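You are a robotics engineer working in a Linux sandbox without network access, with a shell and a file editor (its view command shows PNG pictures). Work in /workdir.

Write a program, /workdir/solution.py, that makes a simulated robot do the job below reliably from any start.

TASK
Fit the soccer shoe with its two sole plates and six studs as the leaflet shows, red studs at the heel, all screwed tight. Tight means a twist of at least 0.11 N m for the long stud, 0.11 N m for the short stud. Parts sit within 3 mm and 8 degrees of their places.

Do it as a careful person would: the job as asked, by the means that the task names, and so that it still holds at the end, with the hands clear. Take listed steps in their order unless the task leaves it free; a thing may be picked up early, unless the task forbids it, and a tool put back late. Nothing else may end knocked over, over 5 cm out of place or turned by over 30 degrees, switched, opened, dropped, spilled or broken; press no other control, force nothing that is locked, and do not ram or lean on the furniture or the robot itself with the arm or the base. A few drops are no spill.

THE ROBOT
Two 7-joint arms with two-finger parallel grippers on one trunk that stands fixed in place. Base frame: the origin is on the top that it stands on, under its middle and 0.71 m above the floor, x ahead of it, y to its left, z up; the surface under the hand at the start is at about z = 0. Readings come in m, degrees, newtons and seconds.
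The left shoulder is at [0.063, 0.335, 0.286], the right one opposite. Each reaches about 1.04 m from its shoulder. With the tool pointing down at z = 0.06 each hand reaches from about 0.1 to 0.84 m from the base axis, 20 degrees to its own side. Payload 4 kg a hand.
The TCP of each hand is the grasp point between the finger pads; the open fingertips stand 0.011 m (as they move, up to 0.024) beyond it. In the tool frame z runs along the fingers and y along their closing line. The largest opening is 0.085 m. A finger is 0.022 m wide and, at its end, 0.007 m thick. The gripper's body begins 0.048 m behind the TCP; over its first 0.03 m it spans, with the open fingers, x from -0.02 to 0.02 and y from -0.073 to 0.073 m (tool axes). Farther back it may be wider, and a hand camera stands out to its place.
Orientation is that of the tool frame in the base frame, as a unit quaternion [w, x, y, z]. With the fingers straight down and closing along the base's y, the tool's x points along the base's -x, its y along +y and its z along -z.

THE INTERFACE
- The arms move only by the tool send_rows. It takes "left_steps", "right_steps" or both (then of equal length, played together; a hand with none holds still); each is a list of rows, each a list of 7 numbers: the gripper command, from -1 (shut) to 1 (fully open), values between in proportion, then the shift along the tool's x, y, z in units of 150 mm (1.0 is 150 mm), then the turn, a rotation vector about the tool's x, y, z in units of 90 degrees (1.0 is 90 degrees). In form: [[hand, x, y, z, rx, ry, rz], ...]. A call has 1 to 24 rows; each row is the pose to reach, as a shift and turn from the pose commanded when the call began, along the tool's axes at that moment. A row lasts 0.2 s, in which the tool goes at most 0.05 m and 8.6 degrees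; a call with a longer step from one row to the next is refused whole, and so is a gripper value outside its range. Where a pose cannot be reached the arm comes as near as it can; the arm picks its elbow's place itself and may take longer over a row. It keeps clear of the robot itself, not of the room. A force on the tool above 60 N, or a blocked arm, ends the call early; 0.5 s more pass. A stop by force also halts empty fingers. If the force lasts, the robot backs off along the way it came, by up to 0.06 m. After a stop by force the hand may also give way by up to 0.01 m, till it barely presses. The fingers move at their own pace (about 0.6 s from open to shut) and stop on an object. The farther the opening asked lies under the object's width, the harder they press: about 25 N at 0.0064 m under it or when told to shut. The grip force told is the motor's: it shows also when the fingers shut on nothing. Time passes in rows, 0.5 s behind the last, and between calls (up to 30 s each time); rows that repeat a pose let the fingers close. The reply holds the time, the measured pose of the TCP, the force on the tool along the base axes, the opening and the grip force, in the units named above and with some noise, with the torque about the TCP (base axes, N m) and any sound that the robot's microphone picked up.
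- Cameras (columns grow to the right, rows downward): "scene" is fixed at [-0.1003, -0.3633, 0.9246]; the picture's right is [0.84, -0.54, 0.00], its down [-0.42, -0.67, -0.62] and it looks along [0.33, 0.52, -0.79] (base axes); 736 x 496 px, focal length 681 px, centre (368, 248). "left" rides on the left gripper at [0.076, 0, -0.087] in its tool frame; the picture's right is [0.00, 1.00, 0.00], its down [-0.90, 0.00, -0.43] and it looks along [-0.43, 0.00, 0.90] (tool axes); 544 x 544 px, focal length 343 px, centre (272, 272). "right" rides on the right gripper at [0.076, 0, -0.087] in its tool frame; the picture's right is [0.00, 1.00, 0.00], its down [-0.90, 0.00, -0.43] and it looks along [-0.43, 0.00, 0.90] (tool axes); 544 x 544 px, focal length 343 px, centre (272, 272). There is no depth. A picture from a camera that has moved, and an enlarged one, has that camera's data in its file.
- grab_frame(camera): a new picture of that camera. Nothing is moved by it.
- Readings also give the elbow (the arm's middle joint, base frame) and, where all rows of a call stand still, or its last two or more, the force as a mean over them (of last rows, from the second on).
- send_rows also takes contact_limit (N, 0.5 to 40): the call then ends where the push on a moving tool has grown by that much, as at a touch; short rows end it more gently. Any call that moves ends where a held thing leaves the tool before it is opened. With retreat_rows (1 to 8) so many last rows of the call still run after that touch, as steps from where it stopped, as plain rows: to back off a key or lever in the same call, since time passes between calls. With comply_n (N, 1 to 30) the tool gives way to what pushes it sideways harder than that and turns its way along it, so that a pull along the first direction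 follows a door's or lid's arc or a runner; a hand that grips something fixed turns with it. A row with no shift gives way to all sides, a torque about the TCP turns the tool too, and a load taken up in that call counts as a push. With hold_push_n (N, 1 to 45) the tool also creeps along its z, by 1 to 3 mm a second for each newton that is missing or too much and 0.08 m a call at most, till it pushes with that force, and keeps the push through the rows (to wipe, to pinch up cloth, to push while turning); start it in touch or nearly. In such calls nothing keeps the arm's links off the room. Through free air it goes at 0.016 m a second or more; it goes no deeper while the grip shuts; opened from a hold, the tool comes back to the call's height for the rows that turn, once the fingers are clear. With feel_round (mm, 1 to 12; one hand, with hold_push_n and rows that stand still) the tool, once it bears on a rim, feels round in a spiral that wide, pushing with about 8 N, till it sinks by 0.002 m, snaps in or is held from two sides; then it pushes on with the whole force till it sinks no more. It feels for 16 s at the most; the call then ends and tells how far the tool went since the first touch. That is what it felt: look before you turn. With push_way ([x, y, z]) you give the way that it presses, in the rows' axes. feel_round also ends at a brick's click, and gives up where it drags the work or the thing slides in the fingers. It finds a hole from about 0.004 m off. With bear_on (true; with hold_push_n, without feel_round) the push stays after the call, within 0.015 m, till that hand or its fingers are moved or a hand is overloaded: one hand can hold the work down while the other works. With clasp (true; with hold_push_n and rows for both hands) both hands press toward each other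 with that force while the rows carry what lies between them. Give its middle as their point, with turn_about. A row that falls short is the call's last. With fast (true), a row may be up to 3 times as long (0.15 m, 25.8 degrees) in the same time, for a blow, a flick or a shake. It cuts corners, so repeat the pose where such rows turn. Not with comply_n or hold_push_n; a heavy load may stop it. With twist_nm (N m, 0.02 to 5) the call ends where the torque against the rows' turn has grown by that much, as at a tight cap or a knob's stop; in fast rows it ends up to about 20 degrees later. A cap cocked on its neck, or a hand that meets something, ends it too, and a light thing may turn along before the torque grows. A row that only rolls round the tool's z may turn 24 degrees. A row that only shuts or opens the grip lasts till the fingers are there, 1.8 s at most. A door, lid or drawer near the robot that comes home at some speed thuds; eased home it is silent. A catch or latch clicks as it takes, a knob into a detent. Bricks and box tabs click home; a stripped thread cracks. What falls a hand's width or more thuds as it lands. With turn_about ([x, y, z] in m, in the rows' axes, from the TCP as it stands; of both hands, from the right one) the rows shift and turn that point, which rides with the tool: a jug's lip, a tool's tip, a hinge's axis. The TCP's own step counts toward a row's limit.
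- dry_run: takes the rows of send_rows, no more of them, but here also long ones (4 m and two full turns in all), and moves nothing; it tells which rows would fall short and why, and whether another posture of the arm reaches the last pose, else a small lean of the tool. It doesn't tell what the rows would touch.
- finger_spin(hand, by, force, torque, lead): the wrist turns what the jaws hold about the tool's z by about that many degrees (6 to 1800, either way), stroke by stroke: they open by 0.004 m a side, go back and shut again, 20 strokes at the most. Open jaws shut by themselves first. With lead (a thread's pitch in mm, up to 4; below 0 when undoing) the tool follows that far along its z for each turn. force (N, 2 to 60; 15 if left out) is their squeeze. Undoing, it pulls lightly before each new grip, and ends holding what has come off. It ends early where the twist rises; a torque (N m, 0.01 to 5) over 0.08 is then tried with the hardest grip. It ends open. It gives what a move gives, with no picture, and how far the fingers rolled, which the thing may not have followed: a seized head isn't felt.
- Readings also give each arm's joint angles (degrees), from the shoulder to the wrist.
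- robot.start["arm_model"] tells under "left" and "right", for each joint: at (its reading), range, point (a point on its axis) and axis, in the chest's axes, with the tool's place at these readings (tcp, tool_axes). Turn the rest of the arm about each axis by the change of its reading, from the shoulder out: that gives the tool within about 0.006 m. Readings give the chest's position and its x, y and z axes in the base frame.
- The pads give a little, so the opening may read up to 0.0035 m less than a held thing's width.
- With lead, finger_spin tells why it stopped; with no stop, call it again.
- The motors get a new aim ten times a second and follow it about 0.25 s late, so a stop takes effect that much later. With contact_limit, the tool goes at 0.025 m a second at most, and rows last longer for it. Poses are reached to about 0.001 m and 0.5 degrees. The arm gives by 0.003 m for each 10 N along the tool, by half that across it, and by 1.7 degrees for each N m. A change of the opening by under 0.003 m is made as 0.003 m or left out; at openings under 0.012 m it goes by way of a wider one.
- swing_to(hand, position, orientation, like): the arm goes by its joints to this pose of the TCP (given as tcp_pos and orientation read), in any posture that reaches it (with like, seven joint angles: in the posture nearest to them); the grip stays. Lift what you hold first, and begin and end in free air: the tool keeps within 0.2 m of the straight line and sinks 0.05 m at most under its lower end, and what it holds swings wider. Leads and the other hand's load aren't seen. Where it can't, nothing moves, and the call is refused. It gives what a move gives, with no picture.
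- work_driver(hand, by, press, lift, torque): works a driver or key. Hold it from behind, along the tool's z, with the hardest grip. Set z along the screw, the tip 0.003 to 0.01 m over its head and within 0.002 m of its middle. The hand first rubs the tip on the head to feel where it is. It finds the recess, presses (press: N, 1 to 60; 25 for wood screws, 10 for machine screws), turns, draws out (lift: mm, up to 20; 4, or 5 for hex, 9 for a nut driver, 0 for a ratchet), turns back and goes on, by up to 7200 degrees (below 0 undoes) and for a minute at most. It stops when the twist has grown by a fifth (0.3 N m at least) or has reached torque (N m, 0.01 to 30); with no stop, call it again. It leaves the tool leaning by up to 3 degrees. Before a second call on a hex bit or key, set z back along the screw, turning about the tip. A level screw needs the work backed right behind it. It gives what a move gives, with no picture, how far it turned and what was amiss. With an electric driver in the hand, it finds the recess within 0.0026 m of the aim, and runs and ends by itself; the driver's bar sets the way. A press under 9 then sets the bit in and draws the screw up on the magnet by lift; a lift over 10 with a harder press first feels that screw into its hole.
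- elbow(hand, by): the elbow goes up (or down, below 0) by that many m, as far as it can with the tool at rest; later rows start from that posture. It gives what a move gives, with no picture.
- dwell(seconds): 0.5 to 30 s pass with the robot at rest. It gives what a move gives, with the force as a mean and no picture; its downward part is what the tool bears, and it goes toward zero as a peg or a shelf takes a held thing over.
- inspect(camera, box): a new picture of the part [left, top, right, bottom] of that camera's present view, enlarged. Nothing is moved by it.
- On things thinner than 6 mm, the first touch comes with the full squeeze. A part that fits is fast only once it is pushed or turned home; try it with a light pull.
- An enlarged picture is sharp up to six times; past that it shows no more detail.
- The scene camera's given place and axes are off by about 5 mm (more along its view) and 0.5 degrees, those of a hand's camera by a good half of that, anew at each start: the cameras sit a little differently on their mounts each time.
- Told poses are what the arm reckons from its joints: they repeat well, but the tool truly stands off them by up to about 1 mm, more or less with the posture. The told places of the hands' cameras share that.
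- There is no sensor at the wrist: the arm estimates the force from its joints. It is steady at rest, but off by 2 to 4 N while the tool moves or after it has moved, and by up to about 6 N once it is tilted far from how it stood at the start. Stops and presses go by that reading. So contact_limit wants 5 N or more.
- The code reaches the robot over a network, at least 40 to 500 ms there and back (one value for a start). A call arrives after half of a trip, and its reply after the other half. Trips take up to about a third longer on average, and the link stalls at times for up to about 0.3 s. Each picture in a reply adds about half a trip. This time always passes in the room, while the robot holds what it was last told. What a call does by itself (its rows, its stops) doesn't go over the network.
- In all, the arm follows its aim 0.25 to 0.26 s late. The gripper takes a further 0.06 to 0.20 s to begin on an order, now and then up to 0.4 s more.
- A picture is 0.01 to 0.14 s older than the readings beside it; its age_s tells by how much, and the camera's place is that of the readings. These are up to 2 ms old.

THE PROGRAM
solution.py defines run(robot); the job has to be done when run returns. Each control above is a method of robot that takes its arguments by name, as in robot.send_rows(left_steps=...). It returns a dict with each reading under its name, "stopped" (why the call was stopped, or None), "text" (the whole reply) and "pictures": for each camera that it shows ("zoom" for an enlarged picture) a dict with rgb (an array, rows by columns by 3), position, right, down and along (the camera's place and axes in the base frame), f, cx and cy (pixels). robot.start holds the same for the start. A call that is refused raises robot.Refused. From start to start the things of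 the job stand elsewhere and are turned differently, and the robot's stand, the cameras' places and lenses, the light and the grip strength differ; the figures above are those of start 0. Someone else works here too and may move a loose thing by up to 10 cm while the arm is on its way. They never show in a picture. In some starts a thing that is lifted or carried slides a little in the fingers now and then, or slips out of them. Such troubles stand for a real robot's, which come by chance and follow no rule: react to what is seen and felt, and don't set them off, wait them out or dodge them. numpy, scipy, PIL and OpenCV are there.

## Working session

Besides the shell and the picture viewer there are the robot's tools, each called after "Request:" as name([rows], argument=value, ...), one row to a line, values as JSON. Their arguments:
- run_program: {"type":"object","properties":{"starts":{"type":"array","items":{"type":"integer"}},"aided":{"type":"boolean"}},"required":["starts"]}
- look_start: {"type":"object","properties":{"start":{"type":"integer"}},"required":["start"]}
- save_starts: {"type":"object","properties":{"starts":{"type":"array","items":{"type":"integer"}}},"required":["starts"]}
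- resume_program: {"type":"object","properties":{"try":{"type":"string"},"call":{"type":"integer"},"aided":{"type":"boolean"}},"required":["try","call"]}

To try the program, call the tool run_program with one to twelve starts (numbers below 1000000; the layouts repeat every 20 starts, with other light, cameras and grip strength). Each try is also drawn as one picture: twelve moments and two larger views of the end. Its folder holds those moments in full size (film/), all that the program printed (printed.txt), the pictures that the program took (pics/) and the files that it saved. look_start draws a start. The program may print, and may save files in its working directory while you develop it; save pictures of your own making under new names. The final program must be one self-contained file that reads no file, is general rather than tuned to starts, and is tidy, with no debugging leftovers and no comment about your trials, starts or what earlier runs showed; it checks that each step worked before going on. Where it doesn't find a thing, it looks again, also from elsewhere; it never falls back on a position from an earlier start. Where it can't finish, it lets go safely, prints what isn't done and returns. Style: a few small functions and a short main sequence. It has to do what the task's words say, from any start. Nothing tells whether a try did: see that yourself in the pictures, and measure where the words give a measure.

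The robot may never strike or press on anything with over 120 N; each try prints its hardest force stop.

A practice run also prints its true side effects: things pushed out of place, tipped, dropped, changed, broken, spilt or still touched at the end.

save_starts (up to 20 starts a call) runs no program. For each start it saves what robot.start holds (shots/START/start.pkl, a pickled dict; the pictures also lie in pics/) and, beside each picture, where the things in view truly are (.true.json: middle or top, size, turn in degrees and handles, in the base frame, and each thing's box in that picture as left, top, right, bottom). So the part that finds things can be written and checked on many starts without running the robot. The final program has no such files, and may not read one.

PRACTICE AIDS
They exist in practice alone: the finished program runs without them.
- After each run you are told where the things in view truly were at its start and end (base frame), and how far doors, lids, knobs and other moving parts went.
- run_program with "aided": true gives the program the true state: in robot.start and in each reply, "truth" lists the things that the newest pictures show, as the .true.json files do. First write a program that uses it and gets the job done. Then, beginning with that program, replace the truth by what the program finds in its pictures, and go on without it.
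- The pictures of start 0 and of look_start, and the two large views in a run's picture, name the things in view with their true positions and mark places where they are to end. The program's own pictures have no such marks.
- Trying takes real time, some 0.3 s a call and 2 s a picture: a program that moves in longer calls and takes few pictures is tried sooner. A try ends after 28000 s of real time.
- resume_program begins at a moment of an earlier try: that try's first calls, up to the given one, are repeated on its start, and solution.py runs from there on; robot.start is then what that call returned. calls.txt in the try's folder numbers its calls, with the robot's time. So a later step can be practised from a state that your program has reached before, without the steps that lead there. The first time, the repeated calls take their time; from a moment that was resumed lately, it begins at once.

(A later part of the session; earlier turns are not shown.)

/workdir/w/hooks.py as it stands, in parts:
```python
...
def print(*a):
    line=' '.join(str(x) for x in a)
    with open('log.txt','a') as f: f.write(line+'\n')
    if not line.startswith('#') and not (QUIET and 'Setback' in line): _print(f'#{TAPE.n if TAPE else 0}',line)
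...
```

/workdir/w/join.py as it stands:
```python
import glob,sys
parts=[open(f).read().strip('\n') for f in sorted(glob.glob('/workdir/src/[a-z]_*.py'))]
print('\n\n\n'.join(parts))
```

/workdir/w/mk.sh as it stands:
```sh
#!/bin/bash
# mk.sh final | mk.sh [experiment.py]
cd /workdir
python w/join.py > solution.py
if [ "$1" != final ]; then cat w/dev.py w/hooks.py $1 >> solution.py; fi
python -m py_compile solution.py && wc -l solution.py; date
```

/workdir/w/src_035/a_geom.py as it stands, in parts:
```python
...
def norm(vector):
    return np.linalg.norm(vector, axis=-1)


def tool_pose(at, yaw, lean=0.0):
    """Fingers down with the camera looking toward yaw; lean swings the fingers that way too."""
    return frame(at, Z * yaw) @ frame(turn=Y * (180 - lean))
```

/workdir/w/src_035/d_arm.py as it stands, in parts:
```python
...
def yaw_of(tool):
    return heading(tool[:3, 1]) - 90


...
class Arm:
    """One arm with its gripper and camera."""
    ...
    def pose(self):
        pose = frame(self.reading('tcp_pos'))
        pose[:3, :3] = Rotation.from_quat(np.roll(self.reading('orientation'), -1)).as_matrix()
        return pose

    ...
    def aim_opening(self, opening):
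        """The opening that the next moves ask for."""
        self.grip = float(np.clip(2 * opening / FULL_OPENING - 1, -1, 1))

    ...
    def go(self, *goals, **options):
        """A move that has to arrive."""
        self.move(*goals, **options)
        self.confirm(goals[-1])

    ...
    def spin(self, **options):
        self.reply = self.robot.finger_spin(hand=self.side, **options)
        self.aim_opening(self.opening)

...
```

Request:
run_program(starts=[72,73,74,75,76,77,78,79,60,61,62,63], aided=false)

```text
start 72: the program ran to its end; ended at 2028 s after 487 calls; force stops 0; side effects: none; picture: runs/035_start72/film.png
truly, at the start (base frame, m): heel plate middle [0.272, 0.315, 0.013], turned 150.0 degrees; clamped soccer shoe middle [0.292, 0.1, 0.086], turned -90.0 degrees; forefoot plate middle [0.287, -0.112, 0.013], turned -90.0 degrees; long stud middle [0.165, 0.205, 0.016], turned 86.0 degrees; long stud middle [0.106, 0.018, 0.008], turned -94.0 degrees; short stud middle [0.182, 0.25, 0.013], turned -90.0 degrees; short stud middle [0.116, 0.142, 0.007], turned 101.0 degrees; short stud middle [0.157, 0.094, 0.013], turned -155.0 degrees; short stud middle [0.135, -0.035, 0.013], turned -26.0 degrees; stud leaflet middle [0.561, 0.351, 0.264], turned -94.0 degrees; front short carton flap middle [0.475, -0.171, 0.145], turned to -0.0 degrees (shut 0.0, open 160.0); left long carton flap middle [0.628, -0.097, 0.15], turned to 0.0 degrees (shut 0.0, open 160.0); packing tape middle [0.631, -0.163, 0.147], its own corners [[0.407, -0.138, 0.106], [0.411, -0.21, 0.106], [0.855, -0.189, 0.106], [0.851, -0.117, 0.106]], 90% lying open; Tempo Run packing slip middle [0.643, -0.163, 0.126], its own corners [[0.506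, -0.274, 0.126], [0.785, -0.267, 0.127], [0.78, -0.051, 0.127], [0.501, -0.059, 0.126]], 100% lying open; right long carton flap middle [0.634, -0.23, 0.15], turned to 0.0 degrees (shut 0.0, open 160.0); shoe box lid middle [0.626, 0.336, 0.125], turned to -0.0 degrees (shut 0.0, open 165.0)
truly, at the end (base frame, m): heel plate middle [0.292, 0.198, 0.163], turned -90.0 degrees; clamped soccer shoe middle [0.292, 0.1, 0.086], turned -90.0 degrees; forefoot plate middle [0.291, 0.066, 0.163], turned -90.0 degrees; long stud middle [0.272, 0.212, 0.169], turned 65.0 degrees; long stud middle [0.312, 0.212, 0.169], turned 81.0 degrees; short stud middle [0.322, 0.036, 0.167], turned 17.0 degrees; short stud middle [0.268, 0.096, 0.167], turned 105.0 degrees; short stud middle [0.26, 0.036, 0.167], turned -136.0 degrees; short stud middle [0.316, 0.096, 0.167], turned -47.0 degrees; stud leaflet middle [0.561, 0.351, 0.264], turned -94.0 degrees; shoe box lid middle [0.626, 0.336, 0.125], turned to -0.0 degrees (shut 0.0, open 165.0); red t-shirt middle [0.174, 0.779, 0.04], its own corners (two of the hem, then the upper outer ends) [[0.255, 0.734, 0.006], [0.087, 0.709, 0.016], [0.11, 0.766, 0.005], [0.21, 0.779, 0.005]], the middle of its top edge [0.087, 0.839, 0.01], 19% lying open; front short carton flap middle [0.475, -0.171, 0.145], turned to -0.0 degrees (shut 0.0, open 160.0)
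truly, parts that move: front short carton flap turns from 0 (shut) to 160 (open) degrees: -0 at the start, -0 to -0 on the way, -0 at the end; left long carton flap turns from 0 (shut) to 160 (open) degrees: 0 at the start, 0 to 0 on the way, 0 at the end; right long carton flap turns from 0 (shut) to 160 (open) degrees: 0 at the start, 0 to 0 on the way, 0 at the end; shoe box lid turns from 0 (shut) to 165 (open) degrees: -0 at the start, -0 to -0 on the way, -0 at the end
Setback: the red stud is no longer where it was
The shoe is fitted.

start 73: the program ran to its end; ended at 1962 s after 440 calls; force stops 0; side effects: none; picture: runs/035_start73/film.png
truly, at the start (base frame, m): heel plate middle [0.388, 0.377, 0.013], turned 111.0 degrees; clamped soccer shoe middle [0.342, 0.15, 0.086], turned -90.0 degrees; forefoot plate middle [0.337, -0.062, 0.013], turned -90.0 degrees; long stud middle [0.245, 0.275, 0.016], turned 78.0 degrees; long stud middle [0.164, 0.05, 0.008], turned -95.0 degrees; short stud middle [0.181, 0.337, 0.013], turned -37.0 degrees; short stud middle [0.221, 0.221, 0.013], turned -109.0 degrees; short stud middle [0.162, 0.089, 0.007], turned 84.0 degrees; short stud middle [0.193, -0.024, 0.013], turned -25.0 degrees; stud leaflet middle [0.586, 0.399, 0.264], turned -93.0 degrees; front short carton flap middle [0.525, -0.121, 0.145], turned to -0.0 degrees (shut 0.0, open 160.0); left long carton flap middle [0.678, -0.047, 0.15], turned to 0.0 degrees (shut 0.0, open 160.0); cream work board middle [0.302, 0.15, 0.003], turned -90.0 degrees; packing tape middle [0.681, -0.113, 0.147], its own corners [[0.457, -0.088, 0.106], [0.461, -0.16, 0.106], [0.905, -0.139, 0.106], [0.901, -0.067, 0.106]], 90% lying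 open; shoe box lid middle [0.651, 0.384, 0.125], turned to -0.0 degrees (shut 0.0, open 165.0); Tempo Run packing slip middle [0.693, -0.113, 0.126], its own corners [[0.556, -0.224, 0.126], [0.835, -0.217, 0.127], [0.83, -0.001, 0.127], [0.551, -0.009, 0.126]], 100% lying open
truly, at the end (base frame, m): heel plate middle [0.342, 0.249, 0.163], turned -90.0 degrees; clamped soccer shoe middle [0.342, 0.151, 0.086], turned -90.0 degrees; forefoot plate middle [0.341, 0.117, 0.163], turned -90.0 degrees; long stud middle [0.322, 0.263, 0.169], turned 104.0 degrees; long stud middle [0.362, 0.263, 0.169], turned -94.0 degrees; short stud middle [0.366, 0.147, 0.167], turned 112.0 degrees; short stud middle [0.373, 0.087, 0.167], turned -96.0 degrees; short stud middle [0.318, 0.147, 0.167], turned 85.0 degrees; short stud middle [0.311, 0.087, 0.167], turned -6.0 degrees; stud leaflet middle [0.586, 0.399, 0.264], turned -93.0 degrees; shoe box lid middle [0.651, 0.384, 0.125], turned to -0.0 degrees (shut 0.0, open 165.0)
truly, parts that move: front short carton flap turns from 0 (shut) to 160 (open) degrees: -0 at the start, -0 to -0 on the way, -0 at the end; left long carton flap turns from 0 (shut) to 160 (open) degrees: 0 at the start, 0 to 0 on the way, 0 at the end; shoe box lid turns from 0 (shut) to 165 (open) degrees: -0 at the start, -0 to -0 on the way, -0 at the end; right long carton flap turns from 0 (shut) to 160 (open) degrees: 0 at the start, 0 to 0 on the way, 0 at the end
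The shoe is fitted.

start 74: the program ran to its end; ended at 1786 s after 398 calls; force stops 0; side effects: none; picture: runs/035_start74/film.png
truly, at the start (base frame, m): heel plate middle [0.405, 0.161, 0.013], turned 175.0 degrees; clamped soccer shoe middle [0.342, -0.05, 0.086], turned -90.0 degrees; forefoot plate middle [0.337, -0.262, 0.013], turned -90.0 degrees; long stud middle [0.198, 0.052, 0.016], turned 100.0 degrees; long stud middle [0.197, -0.12, 0.016], turned -88.0 degrees; short stud middle [0.193, 0.093, 0.013], turned -42.0 degrees; short stud middle [0.219, 0.007, 0.013], turned -137.0 degrees; short stud middle [0.162, -0.092, 0.007], turned -96.0 degrees; short stud middle [0.184, -0.184, 0.013], turned 30.0 degrees; stud leaflet middle [0.57, 0.205, 0.264], turned -90.0 degrees; front short carton flap middle [0.525, -0.321, 0.145], turned to -0.0 degrees (shut 0.0, open 160.0); shoe box lid middle [0.636, 0.194, 0.125], turned to -0.0 degrees (shut 0.0, open 165.0); cream work board middle [0.302, -0.05, 0.003], turned -90.0 degrees; left long carton flap middle [0.678, -0.247, 0.15], turned to 0.0 degrees (shut 0.0, open 160.0); packing tape middle [0.681, -0.313, 0.147], its own corners [[0.457, -0.288, 0.106], [0.461, -0.36, 0.106], [0.905, -0.339, 0.106], [0.901, -0.267, 0.106]], 90% lying open; right long carton flap middle [0.684, -0.38, 0.15], turned to 0.0 degrees (shut 0.0, open 160.0)
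truly, at the end (base frame, m): heel plate middle [0.343, 0.049, 0.163], turned -91.0 degrees; clamped soccer shoe middle [0.342, -0.049, 0.086], turned -90.0 degrees; forefoot plate middle [0.342, -0.083, 0.163], turned -90.0 degrees; long stud middle [0.323, 0.063, 0.169], turned 87.0 degrees; long stud middle [0.363, 0.063, 0.169], turned 59.0 degrees; short stud middle [0.373, -0.113, 0.167], turned -53.0 degrees; short stud middle [0.311, -0.113, 0.167], turned 8.0 degrees; short stud middle [0.318, -0.053, 0.167], turned -38.0 degrees; short stud middle [0.366, -0.053, 0.167], turned 89.0 degrees; red t-shirt middle [0.224, 0.629, 0.04], its own corners (two of the hem, then the upper outer ends) [[0.305, 0.584, 0.006], [0.137, 0.559, 0.016], [0.16, 0.616, 0.005], [0.26, 0.629, 0.005]], the middle of its top edge [0.137, 0.689, 0.01], 19% lying open; front short carton flap middle [0.525, -0.321, 0.145], turned to -0.0 degrees (shut 0.0, open 160.0); stud leaflet middle [0.57, 0.205, 0.264], turned -90.0 degrees; right long carton flap middle [0.684, -0.38, 0.15], turned to 0.0 degrees (shut 0.0, open 160.0)
truly, parts that move: front short carton flap turns from 0 (shut) to 160 (open) degrees: -0 at the start, -0 to -0 on the way, -0 at the end; shoe box lid turns from 0 (shut) to 165 (open) degrees: -0 at the start, -0 to -0 on the way, -0 at the end; left long carton flap turns from 0 (shut) to 160 (open) degrees: 0 at the start, 0 to 0 on the way, 0 at the end; right long carton flap turns from 0 (shut) to 160 (open) degrees: 0 at the start, 0 to 0 on the way, 0 at the end
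The shoe is fitted.

start 75: the program ran to its end; ended at 2186 s after 476 calls; force stops 0; side effects: none; picture: runs/035_start75/film.png
truly, at the start (base frame, m): heel plate middle [0.296, 0.237, 0.013], turned -45.0 degrees; clamped soccer shoe middle [0.292, 0.0, 0.086], turned -90.0 degrees; forefoot plate middle [0.263, -0.237, 0.013], turned -179.0 degrees; long stud middle [0.118, 0.068, 0.012], turned 18.0 degrees; long stud middle [0.192, -0.124, 0.016], turned 6.0 degrees; short stud middle [0.193, 0.187, 0.013], turned 96.0 degrees; short stud middle [0.186, 0.016, 0.013], turned 37.0 degrees; short stud middle [0.144, -0.055, 0.013], turned -55.0 degrees; short stud middle [0.111, -0.169, 0.007], turned -102.0 degrees; stud leaflet middle [0.544, 0.257, 0.264], turned -92.0 degrees; shoe box lid middle [0.609, 0.244, 0.125], turned to -0.0 degrees (shut 0.0, open 165.0); front short carton flap middle [0.475, -0.271, 0.145], turned to -0.0 degrees (shut 0.0, open 160.0); left long carton flap middle [0.628, -0.197, 0.15], turned to 0.0 degrees (shut 0.0, open 160.0); shoe box middle [0.609, 0.259, 0.064], turned -89.0 degrees; cream work board middle [0.252, 0.0, 0.003], turned -90.0 degrees; packing tape middle [0.631, -0.263, 0.147], its own corners [[0.407, -0.238, 0.106], [0.411, -0.31, 0.106], [0.855, -0.289, 0.106], [0.851, -0.217, 0.106]], 90% lying open
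truly, at the end (base frame, m): heel plate middle [0.291, 0.098, 0.163], turned -90.0 degrees; clamped soccer shoe middle [0.291, 0.0, 0.086], turned -90.0 degrees; forefoot plate middle [0.29, -0.034, 0.163], turned -90.0 degrees; long stud middle [0.312, 0.112, 0.169], turned -148.0 degrees; long stud middle [0.272, 0.112, 0.169], turned -126.0 degrees; short stud middle [0.26, -0.064, 0.167], turned 111.0 degrees; short stud middle [0.322, -0.064, 0.167], turned 10.0 degrees; short stud middle [0.315, -0.004, 0.167], turned 70.0 degrees; short stud middle [0.267, -0.004, 0.167], turned -59.0 degrees; front short carton flap middle [0.475, -0.271, 0.145], turned to -0.0 degrees (shut 0.0, open 160.0); red t-shirt middle [0.173, 0.679, 0.04], its own corners (two of the hem, then the upper outer ends) [[0.255, 0.634, 0.006], [0.087, 0.61, 0.016], [0.11, 0.666, 0.005], [0.21, 0.679, 0.005]], the middle of its top edge [0.087, 0.739, 0.01], 19% lying open; stud leaflet middle [0.544, 0.257, 0.264], turned -92.0 degrees; right long carton flap middle [0.634, -0.33, 0.15], turned to 0.0 degrees (shut 0.0, open 160.0); packing tape middle [0.631, -0.263, 0.147], its own corners [[0.407, -0.238, 0.106], [0.411, -0.31, 0.106], [0.855, -0.289, 0.106], [0.851, -0.217, 0.106]], 90% lying open
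truly, parts that move: shoe box lid turns from 0 (shut) to 165 (open) degrees: -0 at the start, -0 to -0 on the way, -0 at the end; front short carton flap turns from 0 (shut) to 160 (open) degrees: -0 at the start, -0 to -0 on the way, -0 at the end; left long carton flap turns from 0 (shut) to 160 (open) degrees: 0 at the start, 0 to 0 on the way, 0 at the end; right long carton flap turns from 0 (shut) to 160 (open) degrees: 0 at the start, 0 to 0 on the way, 0 at the end
Setback: the red stud is no longer where it was
The shoe is fitted.

start 76: the program ran to its end; ended at 1824 s after 410 calls; force stops 0; side effects: none; picture: runs/035_start76/film.png
truly, at the start (base frame, m): heel plate middle [0.256, 0.221, 0.013], turned -154.0 degrees; clamped soccer shoe middle [0.292, 0.0, 0.086], turned -90.0 degrees; forefoot plate middle [0.27, -0.234, 0.013], turned -37.0 degrees; long stud middle [0.112, 0.111, 0.01], turned 145.0 degrees; long stud middle [0.144, -0.062, 0.016], turned 88.0 degrees; short stud middle [0.162, 0.134, 0.013], turned -50.0 degrees; short stud middle [0.166, 0.02, 0.013], turned 5.0 degrees; short stud middle [0.149, -0.021, 0.013], turned -38.0 degrees; short stud middle [0.164, -0.18, 0.013], turned -126.0 degrees; front short carton flap middle [0.475, -0.271, 0.145], turned to -0.0 degrees (shut 0.0, open 160.0); stud leaflet middle [0.558, 0.247, 0.264], turned -92.0 degrees; packing tape middle [0.631, -0.263, 0.147], its own corners [[0.407, -0.238, 0.106], [0.411, -0.31, 0.106], [0.855, -0.289, 0.106], [0.851, -0.217, 0.106]], 90% lying open; right long carton flap middle [0.634, -0.33, 0.15], turned to 0.0 degrees (shut 0.0, open 160.0); left long carton flap middle [0.628, -0.197, 0.15], turned to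 0.0 degrees (shut 0.0, open 160.0); Tempo Run packing slip middle [0.643, -0.263, 0.126], its own corners [[0.506, -0.374, 0.126], [0.785, -0.367, 0.127], [0.78, -0.151, 0.127], [0.501, -0.159, 0.126]], 100% lying open; shoe box lid middle [0.623, 0.234, 0.125], turned to -0.0 degrees (shut 0.0, open 165.0)
truly, at the end (base frame, m): heel plate middle [0.292, 0.1, 0.163], turned -90.0 degrees; clamped soccer shoe middle [0.292, 0.002, 0.086], turned -90.0 degrees; forefoot plate middle [0.291, -0.032, 0.163], turned -90.0 degrees; long stud middle [0.312, 0.114, 0.169], turned 145.0 degrees; long stud middle [0.272, 0.114, 0.169], turned -127.0 degrees; short stud middle [0.323, -0.063, 0.167], turned -48.0 degrees; short stud middle [0.316, -0.003, 0.167], turned -15.0 degrees; short stud middle [0.261, -0.062, 0.167], turned -22.0 degrees; short stud middle [0.268, -0.002, 0.167], turned -41.0 degrees; red t-shirt middle [0.174, 0.679, 0.04], its own corners (two of the hem, then the upper outer ends) [[0.255, 0.634, 0.006], [0.087, 0.609, 0.016], [0.11, 0.666, 0.005], [0.21, 0.679, 0.005]], the middle of its top edge [0.087, 0.739, 0.01], 19% lying open; stud leaflet middle [0.558, 0.247, 0.264], turned -92.0 degrees; right long carton flap middle [0.634, -0.33, 0.15], turned to 0.0 degrees (shut 0.0, open 160.0)
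truly, parts that move: front short carton flap turns from 0 (shut) to 160 (open) degrees: -0 at the start, -0 to -0 on the way, -0 at the end; right long carton flap turns from 0 (shut) to 160 (open) degrees: 0 at the start, 0 to 0 on the way, 0 at the end; left long carton flap turns from 0 (shut) to 160 (open) degrees: 0 at the start, 0 to 0 on the way, 0 at the end; shoe box lid turns from 0 (shut) to 165 (open) degrees: -0 at the start, -0 to -0 on the way, -0 at the end
The shoe is fitted.

start 77: the program ran to its end; ended at 1965 s after 413 calls; force stops 0; side effects: none; picture: runs/035_start77/film.png
truly, at the start (base frame, m): heel plate middle [0.361, 0.243, 0.013], turned -90.0 degrees; clamped soccer shoe middle [0.342, 0.0, 0.086], turned -90.0 degrees; forefoot plate middle [0.337, -0.212, 0.013], turned -90.0 degrees; long stud middle [0.167, 0.096, 0.012], turned 60.0 degrees; long stud middle [0.232, -0.09, 0.016], turned -90.0 degrees; short stud middle [0.205, 0.203, 0.013], turned 18.0 degrees; short stud middle [0.184, 0.019, 0.013], turned 172.0 degrees; short stud middle [0.178, -0.064, 0.013], turned -165.0 degrees; short stud middle [0.219, -0.126, 0.013], turned 159.0 degrees; stud leaflet middle [0.57, 0.254, 0.264], turned -95.0 degrees; shoe box lid middle [0.635, 0.238, 0.125], turned to -0.0 degrees (shut 0.0, open 165.0); front short carton flap middle [0.525, -0.271, 0.145], turned to -0.0 degrees (shut 0.0, open 160.0); shoe box middle [0.636, 0.253, 0.064], turned -92.0 degrees; cream work board middle [0.302, 0.0, 0.003], turned -90.0 degrees; left long carton flap middle [0.678, -0.197, 0.15], turned to 0.0 degrees (shut 0.0, open 160.0); packing tape middle [0.681, -0.263, 0.147], its own corners [[0.457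, -0.238, 0.106], [0.461, -0.31, 0.106], [0.905, -0.289, 0.106], [0.901, -0.217, 0.106]], 90% lying open
truly, at the end (base frame, m): heel plate middle [0.342, 0.098, 0.163], turned -90.0 degrees; clamped soccer shoe middle [0.341, 0.0, 0.086], turned -90.0 degrees; forefoot plate middle [0.34, -0.034, 0.163], turned -90.0 degrees; long stud middle [0.322, 0.113, 0.169], turned 69.0 degrees; long stud middle [0.362, 0.112, 0.169], turned -72.0 degrees; short stud middle [0.31, -0.063, 0.167], turned 24.0 degrees; short stud middle [0.372, -0.064, 0.167], turned 166.0 degrees; short stud middle [0.365, -0.004, 0.167], turned -127.0 degrees; short stud middle [0.317, -0.003, 0.167], turned -73.0 degrees; red t-shirt middle [0.224, 0.679, 0.04], its own corners (two of the hem, then the upper outer ends) [[0.305, 0.634, 0.006], [0.137, 0.609, 0.016], [0.16, 0.666, 0.005], [0.26, 0.679, 0.005]], the middle of its top edge [0.137, 0.739, 0.01], 19% lying open; stud leaflet middle [0.57, 0.254, 0.264], turned -95.0 degrees; right long carton flap middle [0.684, -0.33, 0.15], turned to 0.0 degrees (shut 0.0, open 160.0)
truly, parts that move: shoe box lid turns from 0 (shut) to 165 (open) degrees: -0 at the start, -0 to -0 on the way, -0 at the end; front short carton flap turns from 0 (shut) to 160 (open) degrees: -0 at the start, -0 to -0 on the way, -0 at the end; left long carton flap turns from 0 (shut) to 160 (open) degrees: 0 at the start, 0 to 0 on the way, 0 at the end; right long carton flap turns from 0 (shut) to 160 (open) degrees: 0 at the start, 0 to 0 on the way, 0 at the end
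The shoe is fitted.

start 78: the program ran to its end; ended at 2036 s after 486 calls; force stops 0; side effects: none; picture: runs/035_start78/film.png
truly, at the start (base frame, m): heel plate middle [0.304, 0.279, 0.013], turned 57.0 degrees; clamped soccer shoe middle [0.292, 0.05, 0.086], turned -90.0 degrees; forefoot plate middle [0.269, -0.187, 0.013], turned -17.0 degrees; long stud middle [0.144, 0.158, 0.016], turned 45.0 degrees; long stud middle [0.139, -0.038, 0.016], turned 84.0 degrees; short stud middle [0.158, 0.21, 0.013], turned 115.0 degrees; short stud middle [0.179, 0.12, 0.013], turned -143.0 degrees; short stud middle [0.11, 0.008, 0.007], turned 55.0 degrees; short stud middle [0.167, -0.12, 0.013], turned 163.0 degrees; front short carton flap middle [0.475, -0.221, 0.145], turned to -0.0 degrees (shut 0.0, open 160.0); stud leaflet middle [0.517, 0.297, 0.264], turned -90.0 degrees; left long carton flap middle [0.628, -0.147, 0.15], turned to 0.0 degrees (shut 0.0, open 160.0); packing tape middle [0.631, -0.213, 0.147], its own corners [[0.407, -0.188, 0.106], [0.411, -0.26, 0.106], [0.855, -0.239, 0.106], [0.851, -0.167, 0.106]], 90% lying open; Tempo Run packing slip middle [0.643, -0.213, 0.126], its own corners [[0.506, -0.324, 0.126], [0.785, -0.317, 0.127], [0.78, -0.101, 0.127], [0.501, -0.109, 0.126]], 100% lying open; right long carton flap middle [0.634, -0.28, 0.15], turned to 0.0 degrees (shut 0.0, open 160.0); shoe box lid middle [0.582, 0.286, 0.125], turned to -0.0 degrees (shut 0.0, open 165.0)
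truly, at the end (base frame, m): heel plate middle [0.293, 0.149, 0.163], turned -90.0 degrees; clamped soccer shoe middle [0.292, 0.051, 0.086], turned -90.0 degrees; forefoot plate middle [0.292, 0.017, 0.163], turned -90.0 degrees; long stud middle [0.273, 0.163, 0.169], turned 53.0 degrees; long stud middle [0.313, 0.163, 0.169], turned 71.0 degrees; short stud middle [0.322, -0.014, 0.167], turned 105.0 degrees; short stud middle [0.26, -0.013, 0.167], turned -128.0 degrees; short stud middle [0.268, 0.047, 0.167], turned -158.0 degrees; short stud middle [0.316, 0.047, 0.167], turned -135.0 degrees; stud leaflet middle [0.517, 0.297, 0.264], turned -90.0 degrees; red t-shirt middle [0.174, 0.729, 0.04], its own corners (two of the hem, then the upper outer ends) [[0.255, 0.684, 0.006], [0.087, 0.659, 0.016], [0.11, 0.716, 0.005], [0.21, 0.729, 0.005]], the middle of its top edge [0.087, 0.789, 0.01], 19% lying open; front short carton flap middle [0.475, -0.221, 0.145], turned to -0.0 degrees (shut 0.0, open 160.0); shoe box lid middle [0.582, 0.286, 0.125], turned to -0.0 degrees (shut 0.0, open 165.0); right long carton flap middle [0.634, -0.28, 0.15], turned to 0.0 degrees (shut 0.0, open 160.0)
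truly, parts that move: front short carton flap turns from 0 (shut) to 160 (open) degrees: -0 at the start, -0 to -0 on the way, -0 at the end; left long carton flap turns from 0 (shut) to 160 (open) degrees: 0 at the start, 0 to 0 on the way, 0 at the end; right long carton flap turns from 0 (shut) to 160 (open) degrees: 0 at the start, 0 to 0 on the way, 0 at the end; shoe box lid turns from 0 (shut) to 165 (open) degrees: -0 at the start, -0 to -0 on the way, -0 at the end
Setback: the grey stud is no longer where it was
Setback: the grey stud is no longer where it was
The shoe is fitted.

start 79: the program ran to its end; ended at 1836 s after 415 calls; force stops 0; side effects: none; picture: runs/035_start79/film.png
truly, at the start (base frame, m): heel plate middle [0.337, 0.265, 0.013], turned -90.0 degrees; clamped soccer shoe middle [0.342, 0.05, 0.086], turned -90.0 degrees; forefoot plate middle [0.336, -0.187, 0.013], turned 124.0 degrees; long stud middle [0.232, 0.14, 0.016], turned -90.0 degrees; long stud middle [0.181, -0.047, 0.016], turned -69.0 degrees; short stud middle [0.195, 0.157, 0.013], turned 147.0 degrees; short stud middle [0.167, 0.12, 0.007], turned -177.0 degrees; short stud middle [0.165, 0.015, 0.008], turned -85.0 degrees; short stud middle [0.2, -0.104, 0.013], turned 79.0 degrees; stud leaflet middle [0.564, 0.302, 0.264], turned -93.0 degrees; front short carton flap middle [0.525, -0.221, 0.145], turned to -0.0 degrees (shut 0.0, open 160.0); shoe box lid middle [0.63, 0.287, 0.125], turned to -0.0 degrees (shut 0.0, open 165.0); left long carton flap middle [0.678, -0.147, 0.15], turned to 0.0 degrees (shut 0.0, open 160.0); cream work board middle [0.302, 0.05, 0.003], turned -90.0 degrees; shoe box middle [0.63, 0.302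, 0.064], turned -91.0 degrees; packing tape middle [0.681, -0.213, 0.147], its own corners [[0.457, -0.188, 0.106], [0.461, -0.26, 0.106], [0.905, -0.239, 0.106], [0.901, -0.167, 0.106]], 90% lying open
truly, at the end (base frame, m): heel plate middle [0.341, 0.148, 0.163], turned -90.0 degrees; clamped soccer shoe middle [0.341, 0.05, 0.086], turned -90.0 degrees; forefoot plate middle [0.341, 0.016, 0.163], turned -90.0 degrees; long stud middle [0.321, 0.162, 0.169], turned -92.0 degrees; long stud middle [0.361, 0.162, 0.169], turned -21.0 degrees; short stud middle [0.372, -0.014, 0.167], turned 144.0 degrees; short stud middle [0.317, 0.046, 0.167], turned -177.0 degrees; short stud middle [0.31, -0.014, 0.167], turned 131.0 degrees; short stud middle [0.365, 0.046, 0.167], turned 132.0 degrees; stud leaflet middle [0.564, 0.302, 0.264], turned -93.0 degrees; red t-shirt middle [0.223, 0.729, 0.04], its own corners (two of the hem, then the upper outer ends) [[0.305, 0.684, 0.006], [0.137, 0.66, 0.016], [0.16, 0.716, 0.005], [0.26, 0.729, 0.005]], the middle of its top edge [0.137, 0.789, 0.01], 19% lying open; shoe box lid middle [0.63, 0.287, 0.125], turned to -0.0 degrees (shut 0.0, open 165.0)
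truly, parts that move: front short carton flap turns from 0 (shut) to 160 (open) degrees: -0 at the start, -0 to -0 on the way, -0 at the end; shoe box lid turns from 0 (shut) to 165 (open) degrees: -0 at the start, -0 to -0 on the way, -0 at the end; left long carton flap turns from 0 (shut) to 160 (open) degrees: 0 at the start, 0 to 0 on the way, 0 at the end; right long carton flap turns from 0 (shut) to 160 (open) degrees: 0 at the start, 0 to 0 on the way, 0 at the end
The shoe is fitted.

start 60: the program ran to its end; ended at 2751 s after 495 calls; force stops 0; side effects: none; picture: runs/035_start60/film.png
truly, at the start (base frame, m): heel plate middle [0.353, 0.33, 0.013], turned -14.0 degrees; clamped soccer shoe middle [0.342, 0.1, 0.086], turned -90.0 degrees; forefoot plate middle [0.305, -0.126, 0.013], turned -81.0 degrees; long stud middle [0.194, 0.204, 0.016], turned -115.0 degrees; long stud middle [0.125, -0.017, 0.01], turned 16.0 degrees; short stud middle [0.241, 0.239, 0.013], turned 10.0 degrees; short stud middle [0.179, 0.133, 0.013], turned -53.0 degrees; short stud middle [0.161, 0.063, 0.007], turned 4.0 degrees; short stud middle [0.221, -0.083, 0.013], turned -177.0 degrees; stud leaflet middle [0.561, 0.347, 0.264], turned -89.0 degrees; front short carton flap middle [0.525, -0.171, 0.145], turned to -0.0 degrees (shut 0.0, open 160.0); cream work board middle [0.302, 0.1, 0.003], turned -90.0 degrees; left long carton flap middle [0.678, -0.097, 0.15], turned to 0.0 degrees (shut 0.0, open 160.0); packing tape middle [0.681, -0.163, 0.147], its own corners [[0.457, -0.138, 0.106], [0.461, -0.21, 0.106], [0.905, -0.189, 0.106], [0.901, -0.117, 0.106]], 90% lying open; shoe box lid middle [0.627, 0.337, 0.125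], turned to -0.0 degrees (shut 0.0, open 165.0)
truly, at the end (base frame, m): heel plate middle [0.346, 0.198, 0.163], turned -91.0 degrees; clamped soccer shoe middle [0.345, 0.1, 0.086], turned -91.0 degrees; forefoot plate middle [0.344, 0.067, 0.163], turned -91.0 degrees; long stud middle [0.366, 0.212, 0.169], turned -62.0 degrees; long stud middle [0.326, 0.212, 0.169], turned -14.0 degrees; short stud middle [0.375, 0.036, 0.167], turned 15.0 degrees; short stud middle [0.313, 0.037, 0.167], turned -21.0 degrees; short stud middle [0.32, 0.097, 0.167], turned 4.0 degrees; short stud middle [0.368, 0.096, 0.167], turned -109.0 degrees; stud leaflet middle [0.561, 0.347, 0.264], turned -89.0 degrees; red t-shirt middle [0.224, 0.779, 0.04], its own corners (two of the hem, then the upper outer ends) [[0.305, 0.734, 0.006], [0.137, 0.709, 0.016], [0.16, 0.766, 0.005], [0.26, 0.779, 0.005]], the middle of its top edge [0.137, 0.839, 0.01], 19% lying open; shoe box lid middle [0.627, 0.337, 0.125], turned to -0.0 degrees (shut 0.0, open 165.0)
truly, parts that move: front short carton flap turns from 0 (shut) to 160 (open) degrees: -0 at the start, -0 to -0 on the way, -0 at the end; left long carton flap turns from 0 (shut) to 160 (open) degrees: 0 at the start, 0 to 0 on the way, 0 at the end; shoe box lid turns from 0 (shut) to 165 (open) degrees: -0 at the start, -0 to -0 on the way, -0 at the end; right long carton flap turns from 0 (shut) to 160 (open) degrees: 0 at the start, 0 to 0 on the way, 0 at the end
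Setback: the red stud is no longer where it was
The shoe is fitted.

start 61: the program ran to its end; ended at 2176 s after 447 calls; force stops 0; side effects: none; picture: runs/035_start61/film.png
truly, at the start (base frame, m): heel plate middle [0.382, 0.327, 0.013], turned -170.0 degrees; clamped soccer shoe middle [0.342, 0.1, 0.086], turned -90.0 degrees; forefoot plate middle [0.337, -0.112, 0.013], turned -90.0 degrees; long stud middle [0.16, 0.215, 0.008], turned 96.0 degrees; short stud middle [0.184, 0.286, 0.013], turned -134.0 degrees; short stud middle [0.17, 0.157, 0.01], turned 98.0 degrees; short stud middle [0.232, 0.07, 0.013], turned -90.0 degrees; short stud middle [0.178, -0.04, 0.013], turned -128.0 degrees; front short carton flap middle [0.525, -0.171, 0.145], turned to -0.0 degrees (shut 0.0, open 160.0); stud leaflet middle [0.59, 0.361, 0.264], turned -94.0 degrees; left long carton flap middle [0.678, -0.097, 0.15], turned to 0.0 degrees (shut 0.0, open 160.0); packing tape middle [0.681, -0.163, 0.147], its own corners [[0.457, -0.138, 0.106], [0.461, -0.21, 0.106], [0.905, -0.189, 0.106], [0.901, -0.117, 0.106]], 90% lying open; Tempo Run packing slip middle [0.693, -0.163, 0.126], its own corners [[0.556, -0.274, 0.126], [0.835, -0.267, 0.127], [0.83, -0.051, 0.127], [0.551, -0.059, 0.126]], 100% lying open; right long carton flap middle [0.684, -0.23, 0.15], turned to 0.0 degrees (shut 0.0, open 160.0); shoe box lid middle [0.655, 0.346, 0.125], turned to -0.0 degrees (shut 0.0, open 165.0); cream work board middle [0.302, 0.1, 0.003], turned -90.0 degrees
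truly, at the end (base frame, m): heel plate middle [0.344, 0.197, 0.163], turned -90.0 degrees; clamped soccer shoe middle [0.342, 0.099, 0.086], turned -91.0 degrees; forefoot plate middle [0.342, 0.065, 0.163], turned -91.0 degrees; long stud middle [0.363, 0.211, 0.169], turned -177.0 degrees; long stud middle [0.323, 0.211, 0.169], turned -148.0 degrees; short stud middle [0.311, 0.035, 0.167], turned 24.0 degrees; short stud middle [0.318, 0.095, 0.167], turned 104.0 degrees; short stud middle [0.373, 0.035, 0.167], turned -52.0 degrees; short stud middle [0.366, 0.095, 0.167], turned -105.0 degrees; stud leaflet middle [0.59, 0.361, 0.264], turned -94.0 degrees; red t-shirt middle [0.224, 0.779, 0.04], its own corners (two of the hem, then the upper outer ends) [[0.305, 0.734, 0.006], [0.137, 0.709, 0.016], [0.16, 0.766, 0.005], [0.26, 0.779, 0.005]], the middle of its top edge [0.137, 0.839, 0.01], 19% lying open; shoe box lid middle [0.655, 0.346, 0.125], turned to -0.0 degrees (shut 0.0, open 165.0)
truly, parts that move: front short carton flap turns from 0 (shut) to 160 (open) degrees: -0 at the start, -0 to -0 on the way, -0 at the end; left long carton flap turns from 0 (shut) to 160 (open) degrees: 0 at the start, 0 to 0 on the way, 0 at the end; right long carton flap turns from 0 (shut) to 160 (open) degrees: 0 at the start, 0 to 0 on the way, 0 at the end; shoe box lid turns from 0 (shut) to 165 (open) degrees: -0 at the start, -0 to -0 on the way, -0 at the end
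Setback: the heel plate is no longer where it was
The shoe is fitted.

start 62: the program ran to its end; ended at 2362 s after 521 calls; force stops 0; side effects: none; picture: runs/035_start62/film.png
truly, at the start (base frame, m): heel plate middle [0.337, 0.215, 0.013], turned -90.0 degrees; clamped soccer shoe middle [0.342, 0.0, 0.086], turned -90.0 degrees; forefoot plate middle [0.311, -0.222, 0.013], turned 176.0 degrees; long stud middle [0.163, 0.132, 0.01], turned -146.0 degrees; long stud middle [0.156, -0.153, 0.008], turned -77.0 degrees; short stud middle [0.19, 0.189, 0.013], turned -19.0 degrees; short stud middle [0.232, 0.03, 0.013], turned -90.0 degrees; short stud middle [0.183, -0.033, 0.013], turned -156.0 degrees; short stud middle [0.216, -0.089, 0.013], turned 116.0 degrees; front short carton flap middle [0.525, -0.271, 0.145], turned to -0.0 degrees (shut 0.0, open 160.0); left long carton flap middle [0.678, -0.197, 0.15], turned to 0.0 degrees (shut 0.0, open 160.0); stud leaflet middle [0.585, 0.258, 0.264], turned -95.0 degrees; packing tape middle [0.681, -0.263, 0.147], its own corners [[0.457, -0.238, 0.106], [0.461, -0.31, 0.106], [0.905, -0.289, 0.106], [0.901, -0.217, 0.106]], 90% lying open; right long carton flap middle [0.684, -0.33, 0.15], turned to 0.0 degrees (shut 0.0, open 160.0); Tempo Run packing slip middle [0.693, -0.263, 0.126], its own corners [[0.556, -0.374, 0.126], [0.835, -0.367, 0.127], [0.83, -0.151, 0.127], [0.551, -0.159, 0.126]], 100% lying open; shipping carton middle [0.681, -0.263, 0.074], turned -87.0 degrees
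truly, at the end (base frame, m): heel plate middle [0.342, 0.098, 0.163], turned -92.0 degrees; clamped soccer shoe middle [0.341, 0.0, 0.086], turned -91.0 degrees; forefoot plate middle [0.342, -0.034, 0.163], turned -91.0 degrees; long stud middle [0.363, 0.112, 0.169], turned 162.0 degrees; long stud middle [0.323, 0.112, 0.169], turned 165.0 degrees; short stud middle [0.31, -0.064, 0.167], turned -12.0 degrees; short stud middle [0.372, -0.064, 0.167], turned -90.0 degrees; short stud middle [0.365, -0.004, 0.167], turned -171.0 degrees; short stud middle [0.317, -0.004, 0.167], turned 105.0 degrees; red t-shirt middle [0.224, 0.679, 0.04], its own corners (two of the hem, then the upper outer ends) [[0.305, 0.634, 0.006], [0.137, 0.609, 0.016], [0.16, 0.666, 0.005], [0.26, 0.679, 0.005]], the middle of its top edge [0.137, 0.739, 0.01], 19% lying open; stud leaflet middle [0.585, 0.258, 0.264], turned -95.0 degrees
truly, parts that move: front short carton flap turns from 0 (shut) to 160 (open) degrees: -0 at the start, -0 to -0 on the way, -0 at the end; left long carton flap turns from 0 (shut) to 160 (open) degrees: 0 at the start, 0 to 0 on the way, 0 at the end; right long carton flap turns from 0 (shut) to 160 (open) degrees: 0 at the start, 0 to 0 on the way, 0 at the end; shoe box lid turns from 0 (shut) to 165 (open) degrees: -0 at the start, -0 to -0 on the way, -0 at the end
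Setback: the grey stud is no longer where it was
The shoe is fitted.

start 63: the program ran to its end; ended at 1957 s after 432 calls; force stops 0; side effects: none; picture: runs/035_start63/film.png
truly, at the start (base frame, m): heel plate middle [0.355, 0.159, 0.013], turned -7.0 degrees; clamped soccer shoe middle [0.342, -0.05, 0.086], turned -90.0 degrees; forefoot plate middle [0.337, -0.262, 0.013], turned -90.0 degrees; long stud middle [0.226, 0.077, 0.016], turned -61.0 degrees; long stud middle [0.186, -0.108, 0.016], turned -114.0 degrees; short stud middle [0.22, 0.121, 0.013], turned 93.0 degrees; short stud middle [0.227, -0.001, 0.013], turned 8.0 degrees; short stud middle [0.183, -0.046, 0.013], turned -153.0 degrees; short stud middle [0.113, -0.096, 0.007], turned 136.0 degrees; stud leaflet middle [0.566, 0.202, 0.264], turned -91.0 degrees; shoe box lid middle [0.631, 0.19, 0.125], turned to -0.0 degrees (shut 0.0, open 165.0); shoe box middle [0.631, 0.204, 0.064], turned -89.0 degrees; front short carton flap middle [0.525, -0.321, 0.145], turned to -0.0 degrees (shut 0.0, open 160.0); cream work board middle [0.302, -0.05, 0.003], turned -90.0 degrees; left long carton flap middle [0.678, -0.247, 0.15], turned to 0.0 degrees (shut 0.0, open 160.0)
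truly, at the end (base frame, m): heel plate middle [0.341, 0.048, 0.163], turned -91.0 degrees; clamped soccer shoe middle [0.341, -0.05, 0.086], turned -90.0 degrees; forefoot plate middle [0.341, -0.084, 0.163], turned -90.0 degrees; long stud middle [0.322, 0.063, 0.169], turned -17.0 degrees; long stud middle [0.362, 0.062, 0.169], turned -77.0 degrees; short stud middle [0.365, -0.054, 0.167], turned 90.0 degrees; short stud middle [0.372, -0.114, 0.167], turned -1.0 degrees; short stud middle [0.31, -0.113, 0.167], turned -167.0 degrees; short stud middle [0.317, -0.053, 0.167], turned 180.0 degrees; stud leaflet middle [0.566, 0.202, 0.264], turned -91.0 degrees; right long carton flap middle [0.684, -0.38, 0.15], turned to 0.0 degrees (shut 0.0, open 160.0)
truly, parts that move: shoe box lid turns from 0 (shut) to 165 (open) degrees: -0 at the start, -0 to -0 on the way, -0 at the end; front short carton flap turns from 0 (shut) to 160 (open) degrees: -0 at the start, -0 to -0 on the way, -0 at the end; left long carton flap turns from 0 (shut) to 160 (open) degrees: 0 at the start, 0 to 0 on the way, 0 at the end; right long carton flap turns from 0 (shut) to 160 (open) degrees: 0 at the start, 0 to 0 on the way, 0 at the end
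Setback: the heel plate slipped out of the fingers
Setback: the forefoot plate slipped out of the fingers
The shoe is fitted.
```

```bash
cd /workdir; cmp solution.py w/final_035.py && cmp solution.py runs/035_start60/solution.py && echo same; ls runs/035_start60; grep -n finger_spin runs/035_start60/calls.txt | cut -c1-230; for d in runs/035_*; do echo $d $(grep -c finger_spin $d/calls.txt); done
```

```text
same
calls.txt
film
film.png
pics
printed.txt
solution.py
175:175 418.8 s finger_spin
177:177 489.2 s finger_spin
179:179 513.2 s finger_spin
181:181 572.6 s finger_spin
183:183 606.4 s finger_spin
185:185 637.2 s finger_spin
187:187 648.7 s finger_spin
189:189 677.7 s finger_spin
191:191 690.1 s finger_spin
193:193 714.8 s finger_spin
238:238 862.8 s finger_spin
240:240 933.7 s finger_spin
242:242 994.8 s finger_spin
244:244 1009.8 s finger_spin
246:246 1039.3 s finger_spin
248:248 1051.3 s finger_spin
250:250 1075.2 s finger_spin
312:312 1314.6 s finger_spin
314:314 1387.3 s finger_spin
316:316 1425.4 s finger_spin
318:318 1488.3 s finger_spin
320:320 1513.7 s finger_spin
322:322 1557.7 s finger_spin
324:324 1570.3 s finger_spin
326:326 1608.9 s finger_spin
328:328 1621.3 s finger_spin
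330:330 1632.8 s finger_spin
371:371 1770.7 s finger_spin
373:373 1841.3 s finger_spin
375:375 1878.3 s finger_spin
377:377 1907.0 s finger_spin
379:379 1930.7 s finger_spin
381:381 1957.7 s finger_spin
422:422 2104.2 s finger_spin
424:424 2164.7 s finger_spin
426:426 2242.2 s finger_spin
428:428 2257.3 s finger_spin
430:430 2303.3 s finger_spin
470:470 2441.0 s finger_spin
472:472 2513.0 s finger_spin
474:474 2548.5 s finger_spin
476:476 2613.5 s finger_spin
478:478 2628.5 s finger_spin
480:480 2658.1 s finger_spin
482:482 2670.4 s finger_spin
484:484 2701.7 s finger_spin
486:486 2722.6 s finger_spin
488:488 2740.6 s finger_spin
runs/035_start60 48
runs/035_start61 26
runs/035_start62 28
runs/035_start63 24
runs/035_start72 24
runs/035_start73 24
runs/035_start74 24
runs/035_start75 24
runs/035_start76 24
runs/035_start77 24
runs/035_start78 24
runs/035_start79 24
```

View /workdir/runs/035_start60/film.png

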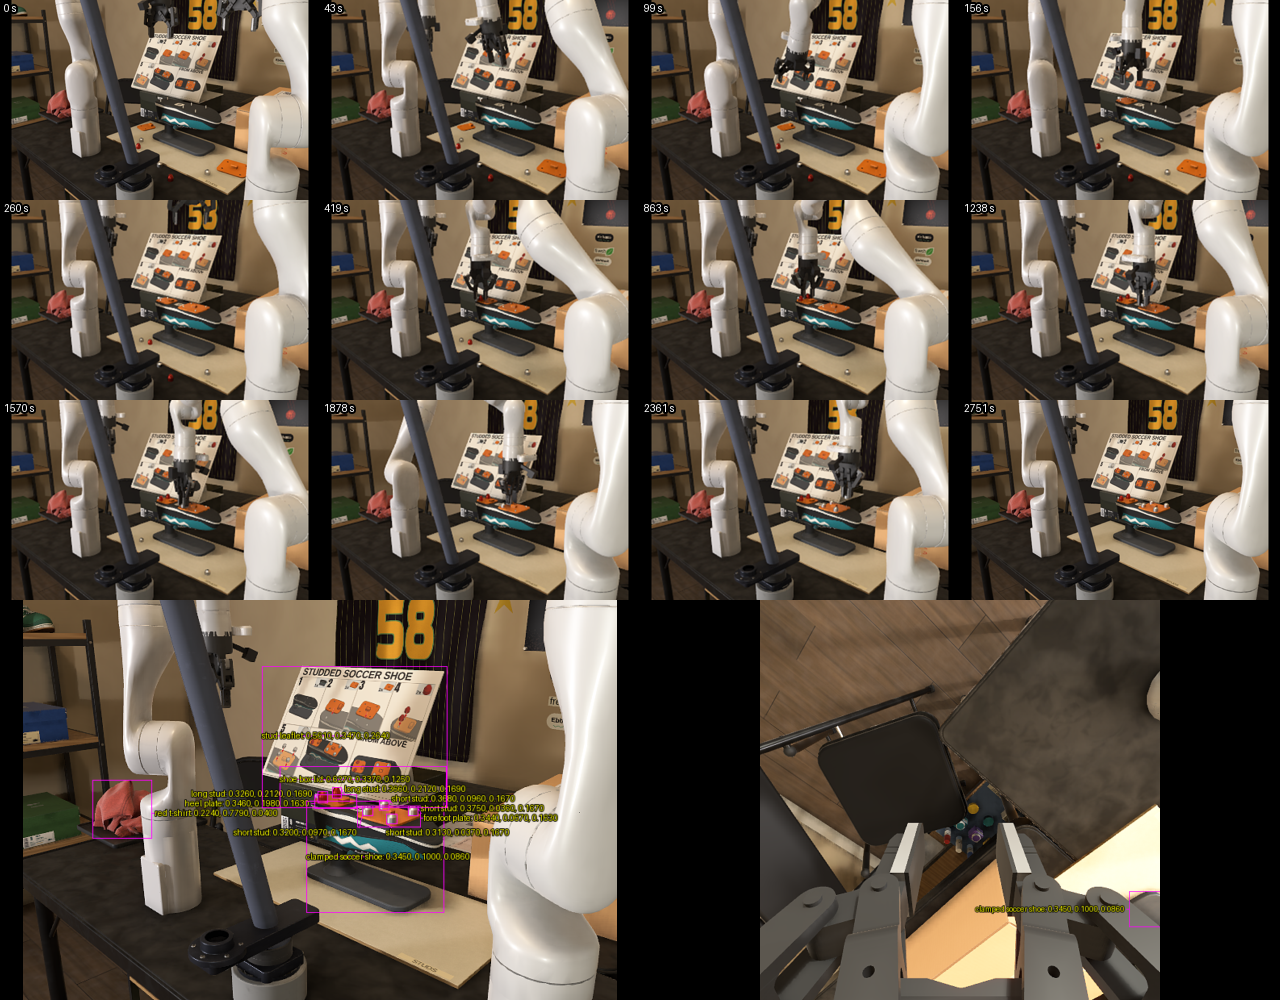

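View /workdir/runs/035_start63/film.png

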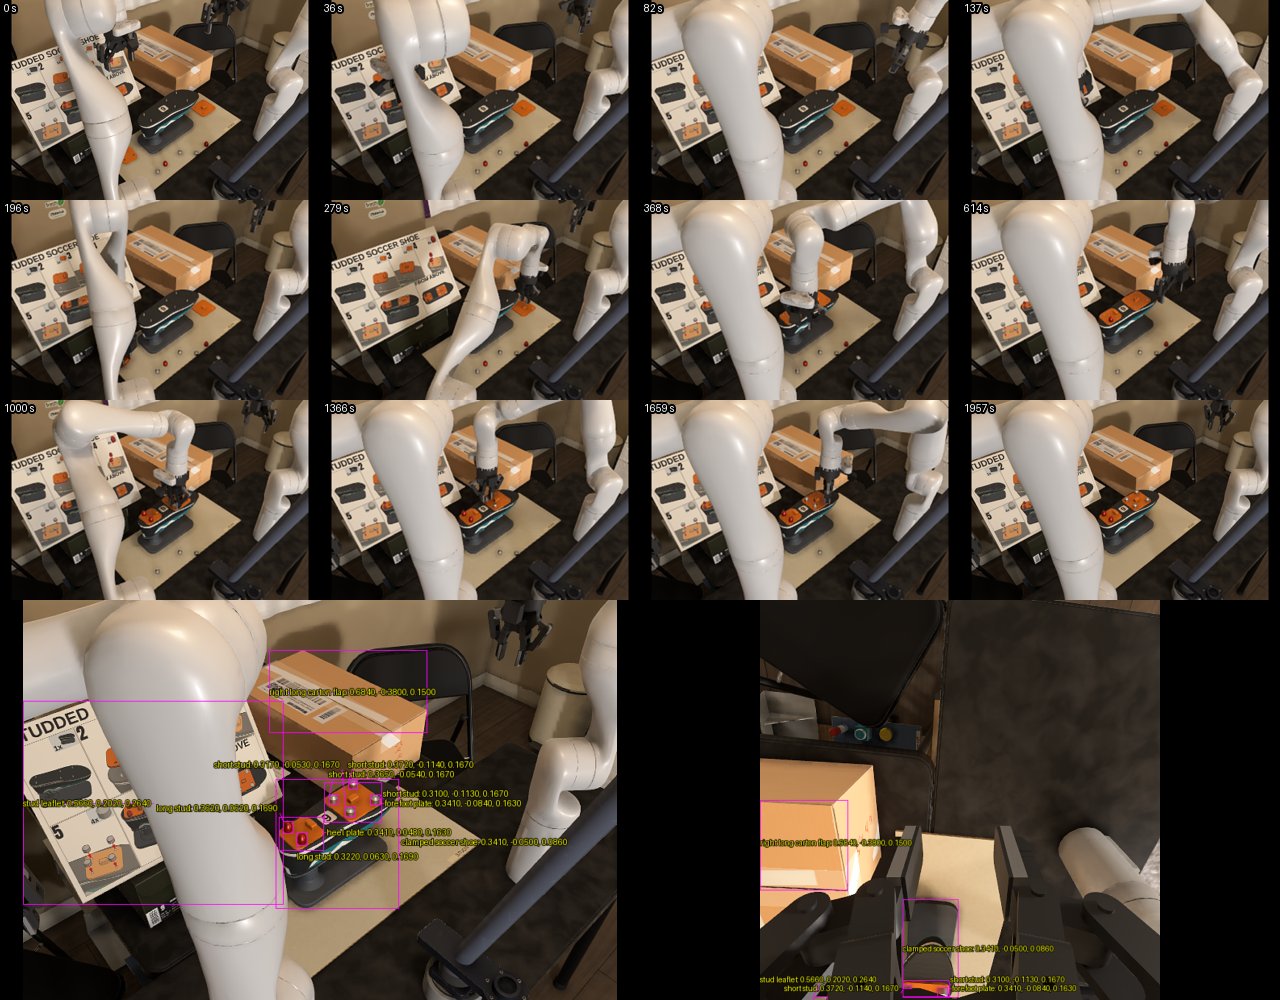

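```bash
cd /workdir; cat > w/e12.py <<'E'

def _run(robot):
    arms=[Arm.__new__(Arm) for _ in range(2)]
    for a,s in zip(arms,('left','right')):
        a.robot,a.side,a.reply,a.load=robot,s,robot.start,None; a.aim_opening(a.opening)
    arm=min(arms,key=lambda a:a.pose[2,3]); grasp=arm.pose[:3,3].copy()
    def angle():
        T=robot.grab_frame(camera=arm.side)['truth']; T=[t for t in T if ' stud' in t['name'] and norm(np.array(t['centre'])-grasp)<0.03]
        return [{k:v for k,v in t.items() if k not in('box','size','handles')} for t in T]
    print(arm.side,grasp,angle())
    rolled=0
    for k in range(12):
        arm.go(tool_pose(grasp, yaw_of(arm.pose)), contact_limit=8)
        tq=0.17 if rolled < 2700 else 0.14
        arm.spin(by=max(min(2300 - rolled, 1100), 200), torque=tq, lead=0.1)
        rolled+=arm.reply['fingers rolled']; grasp[:2]=arm.pose[:2,3]
        print(k,tq,rolled,arm.reply['clock'],[l for l in arm.reply['text'].split('\n') if l and not l.startswith(('left_','right_','chest','clock'))],[(t['centre'],t.get('turn',t.get('yaw'))) for t in angle()])
E
w/mk.sh w/e12.py; sed -n 170,178p runs/035_start60/calls.txt
```

```text
1861 solution.py
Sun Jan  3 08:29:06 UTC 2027
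170 343.6 s send_rows
171 344.4 s send_rows
172 345.4 s send_rows
173 345.5 s inspect
174 347.2 s send_rows
175 418.8 s finger_spin
176 419.6 s send_rows
177 489.2 s finger_spin
178 490.0 s send_rows
```

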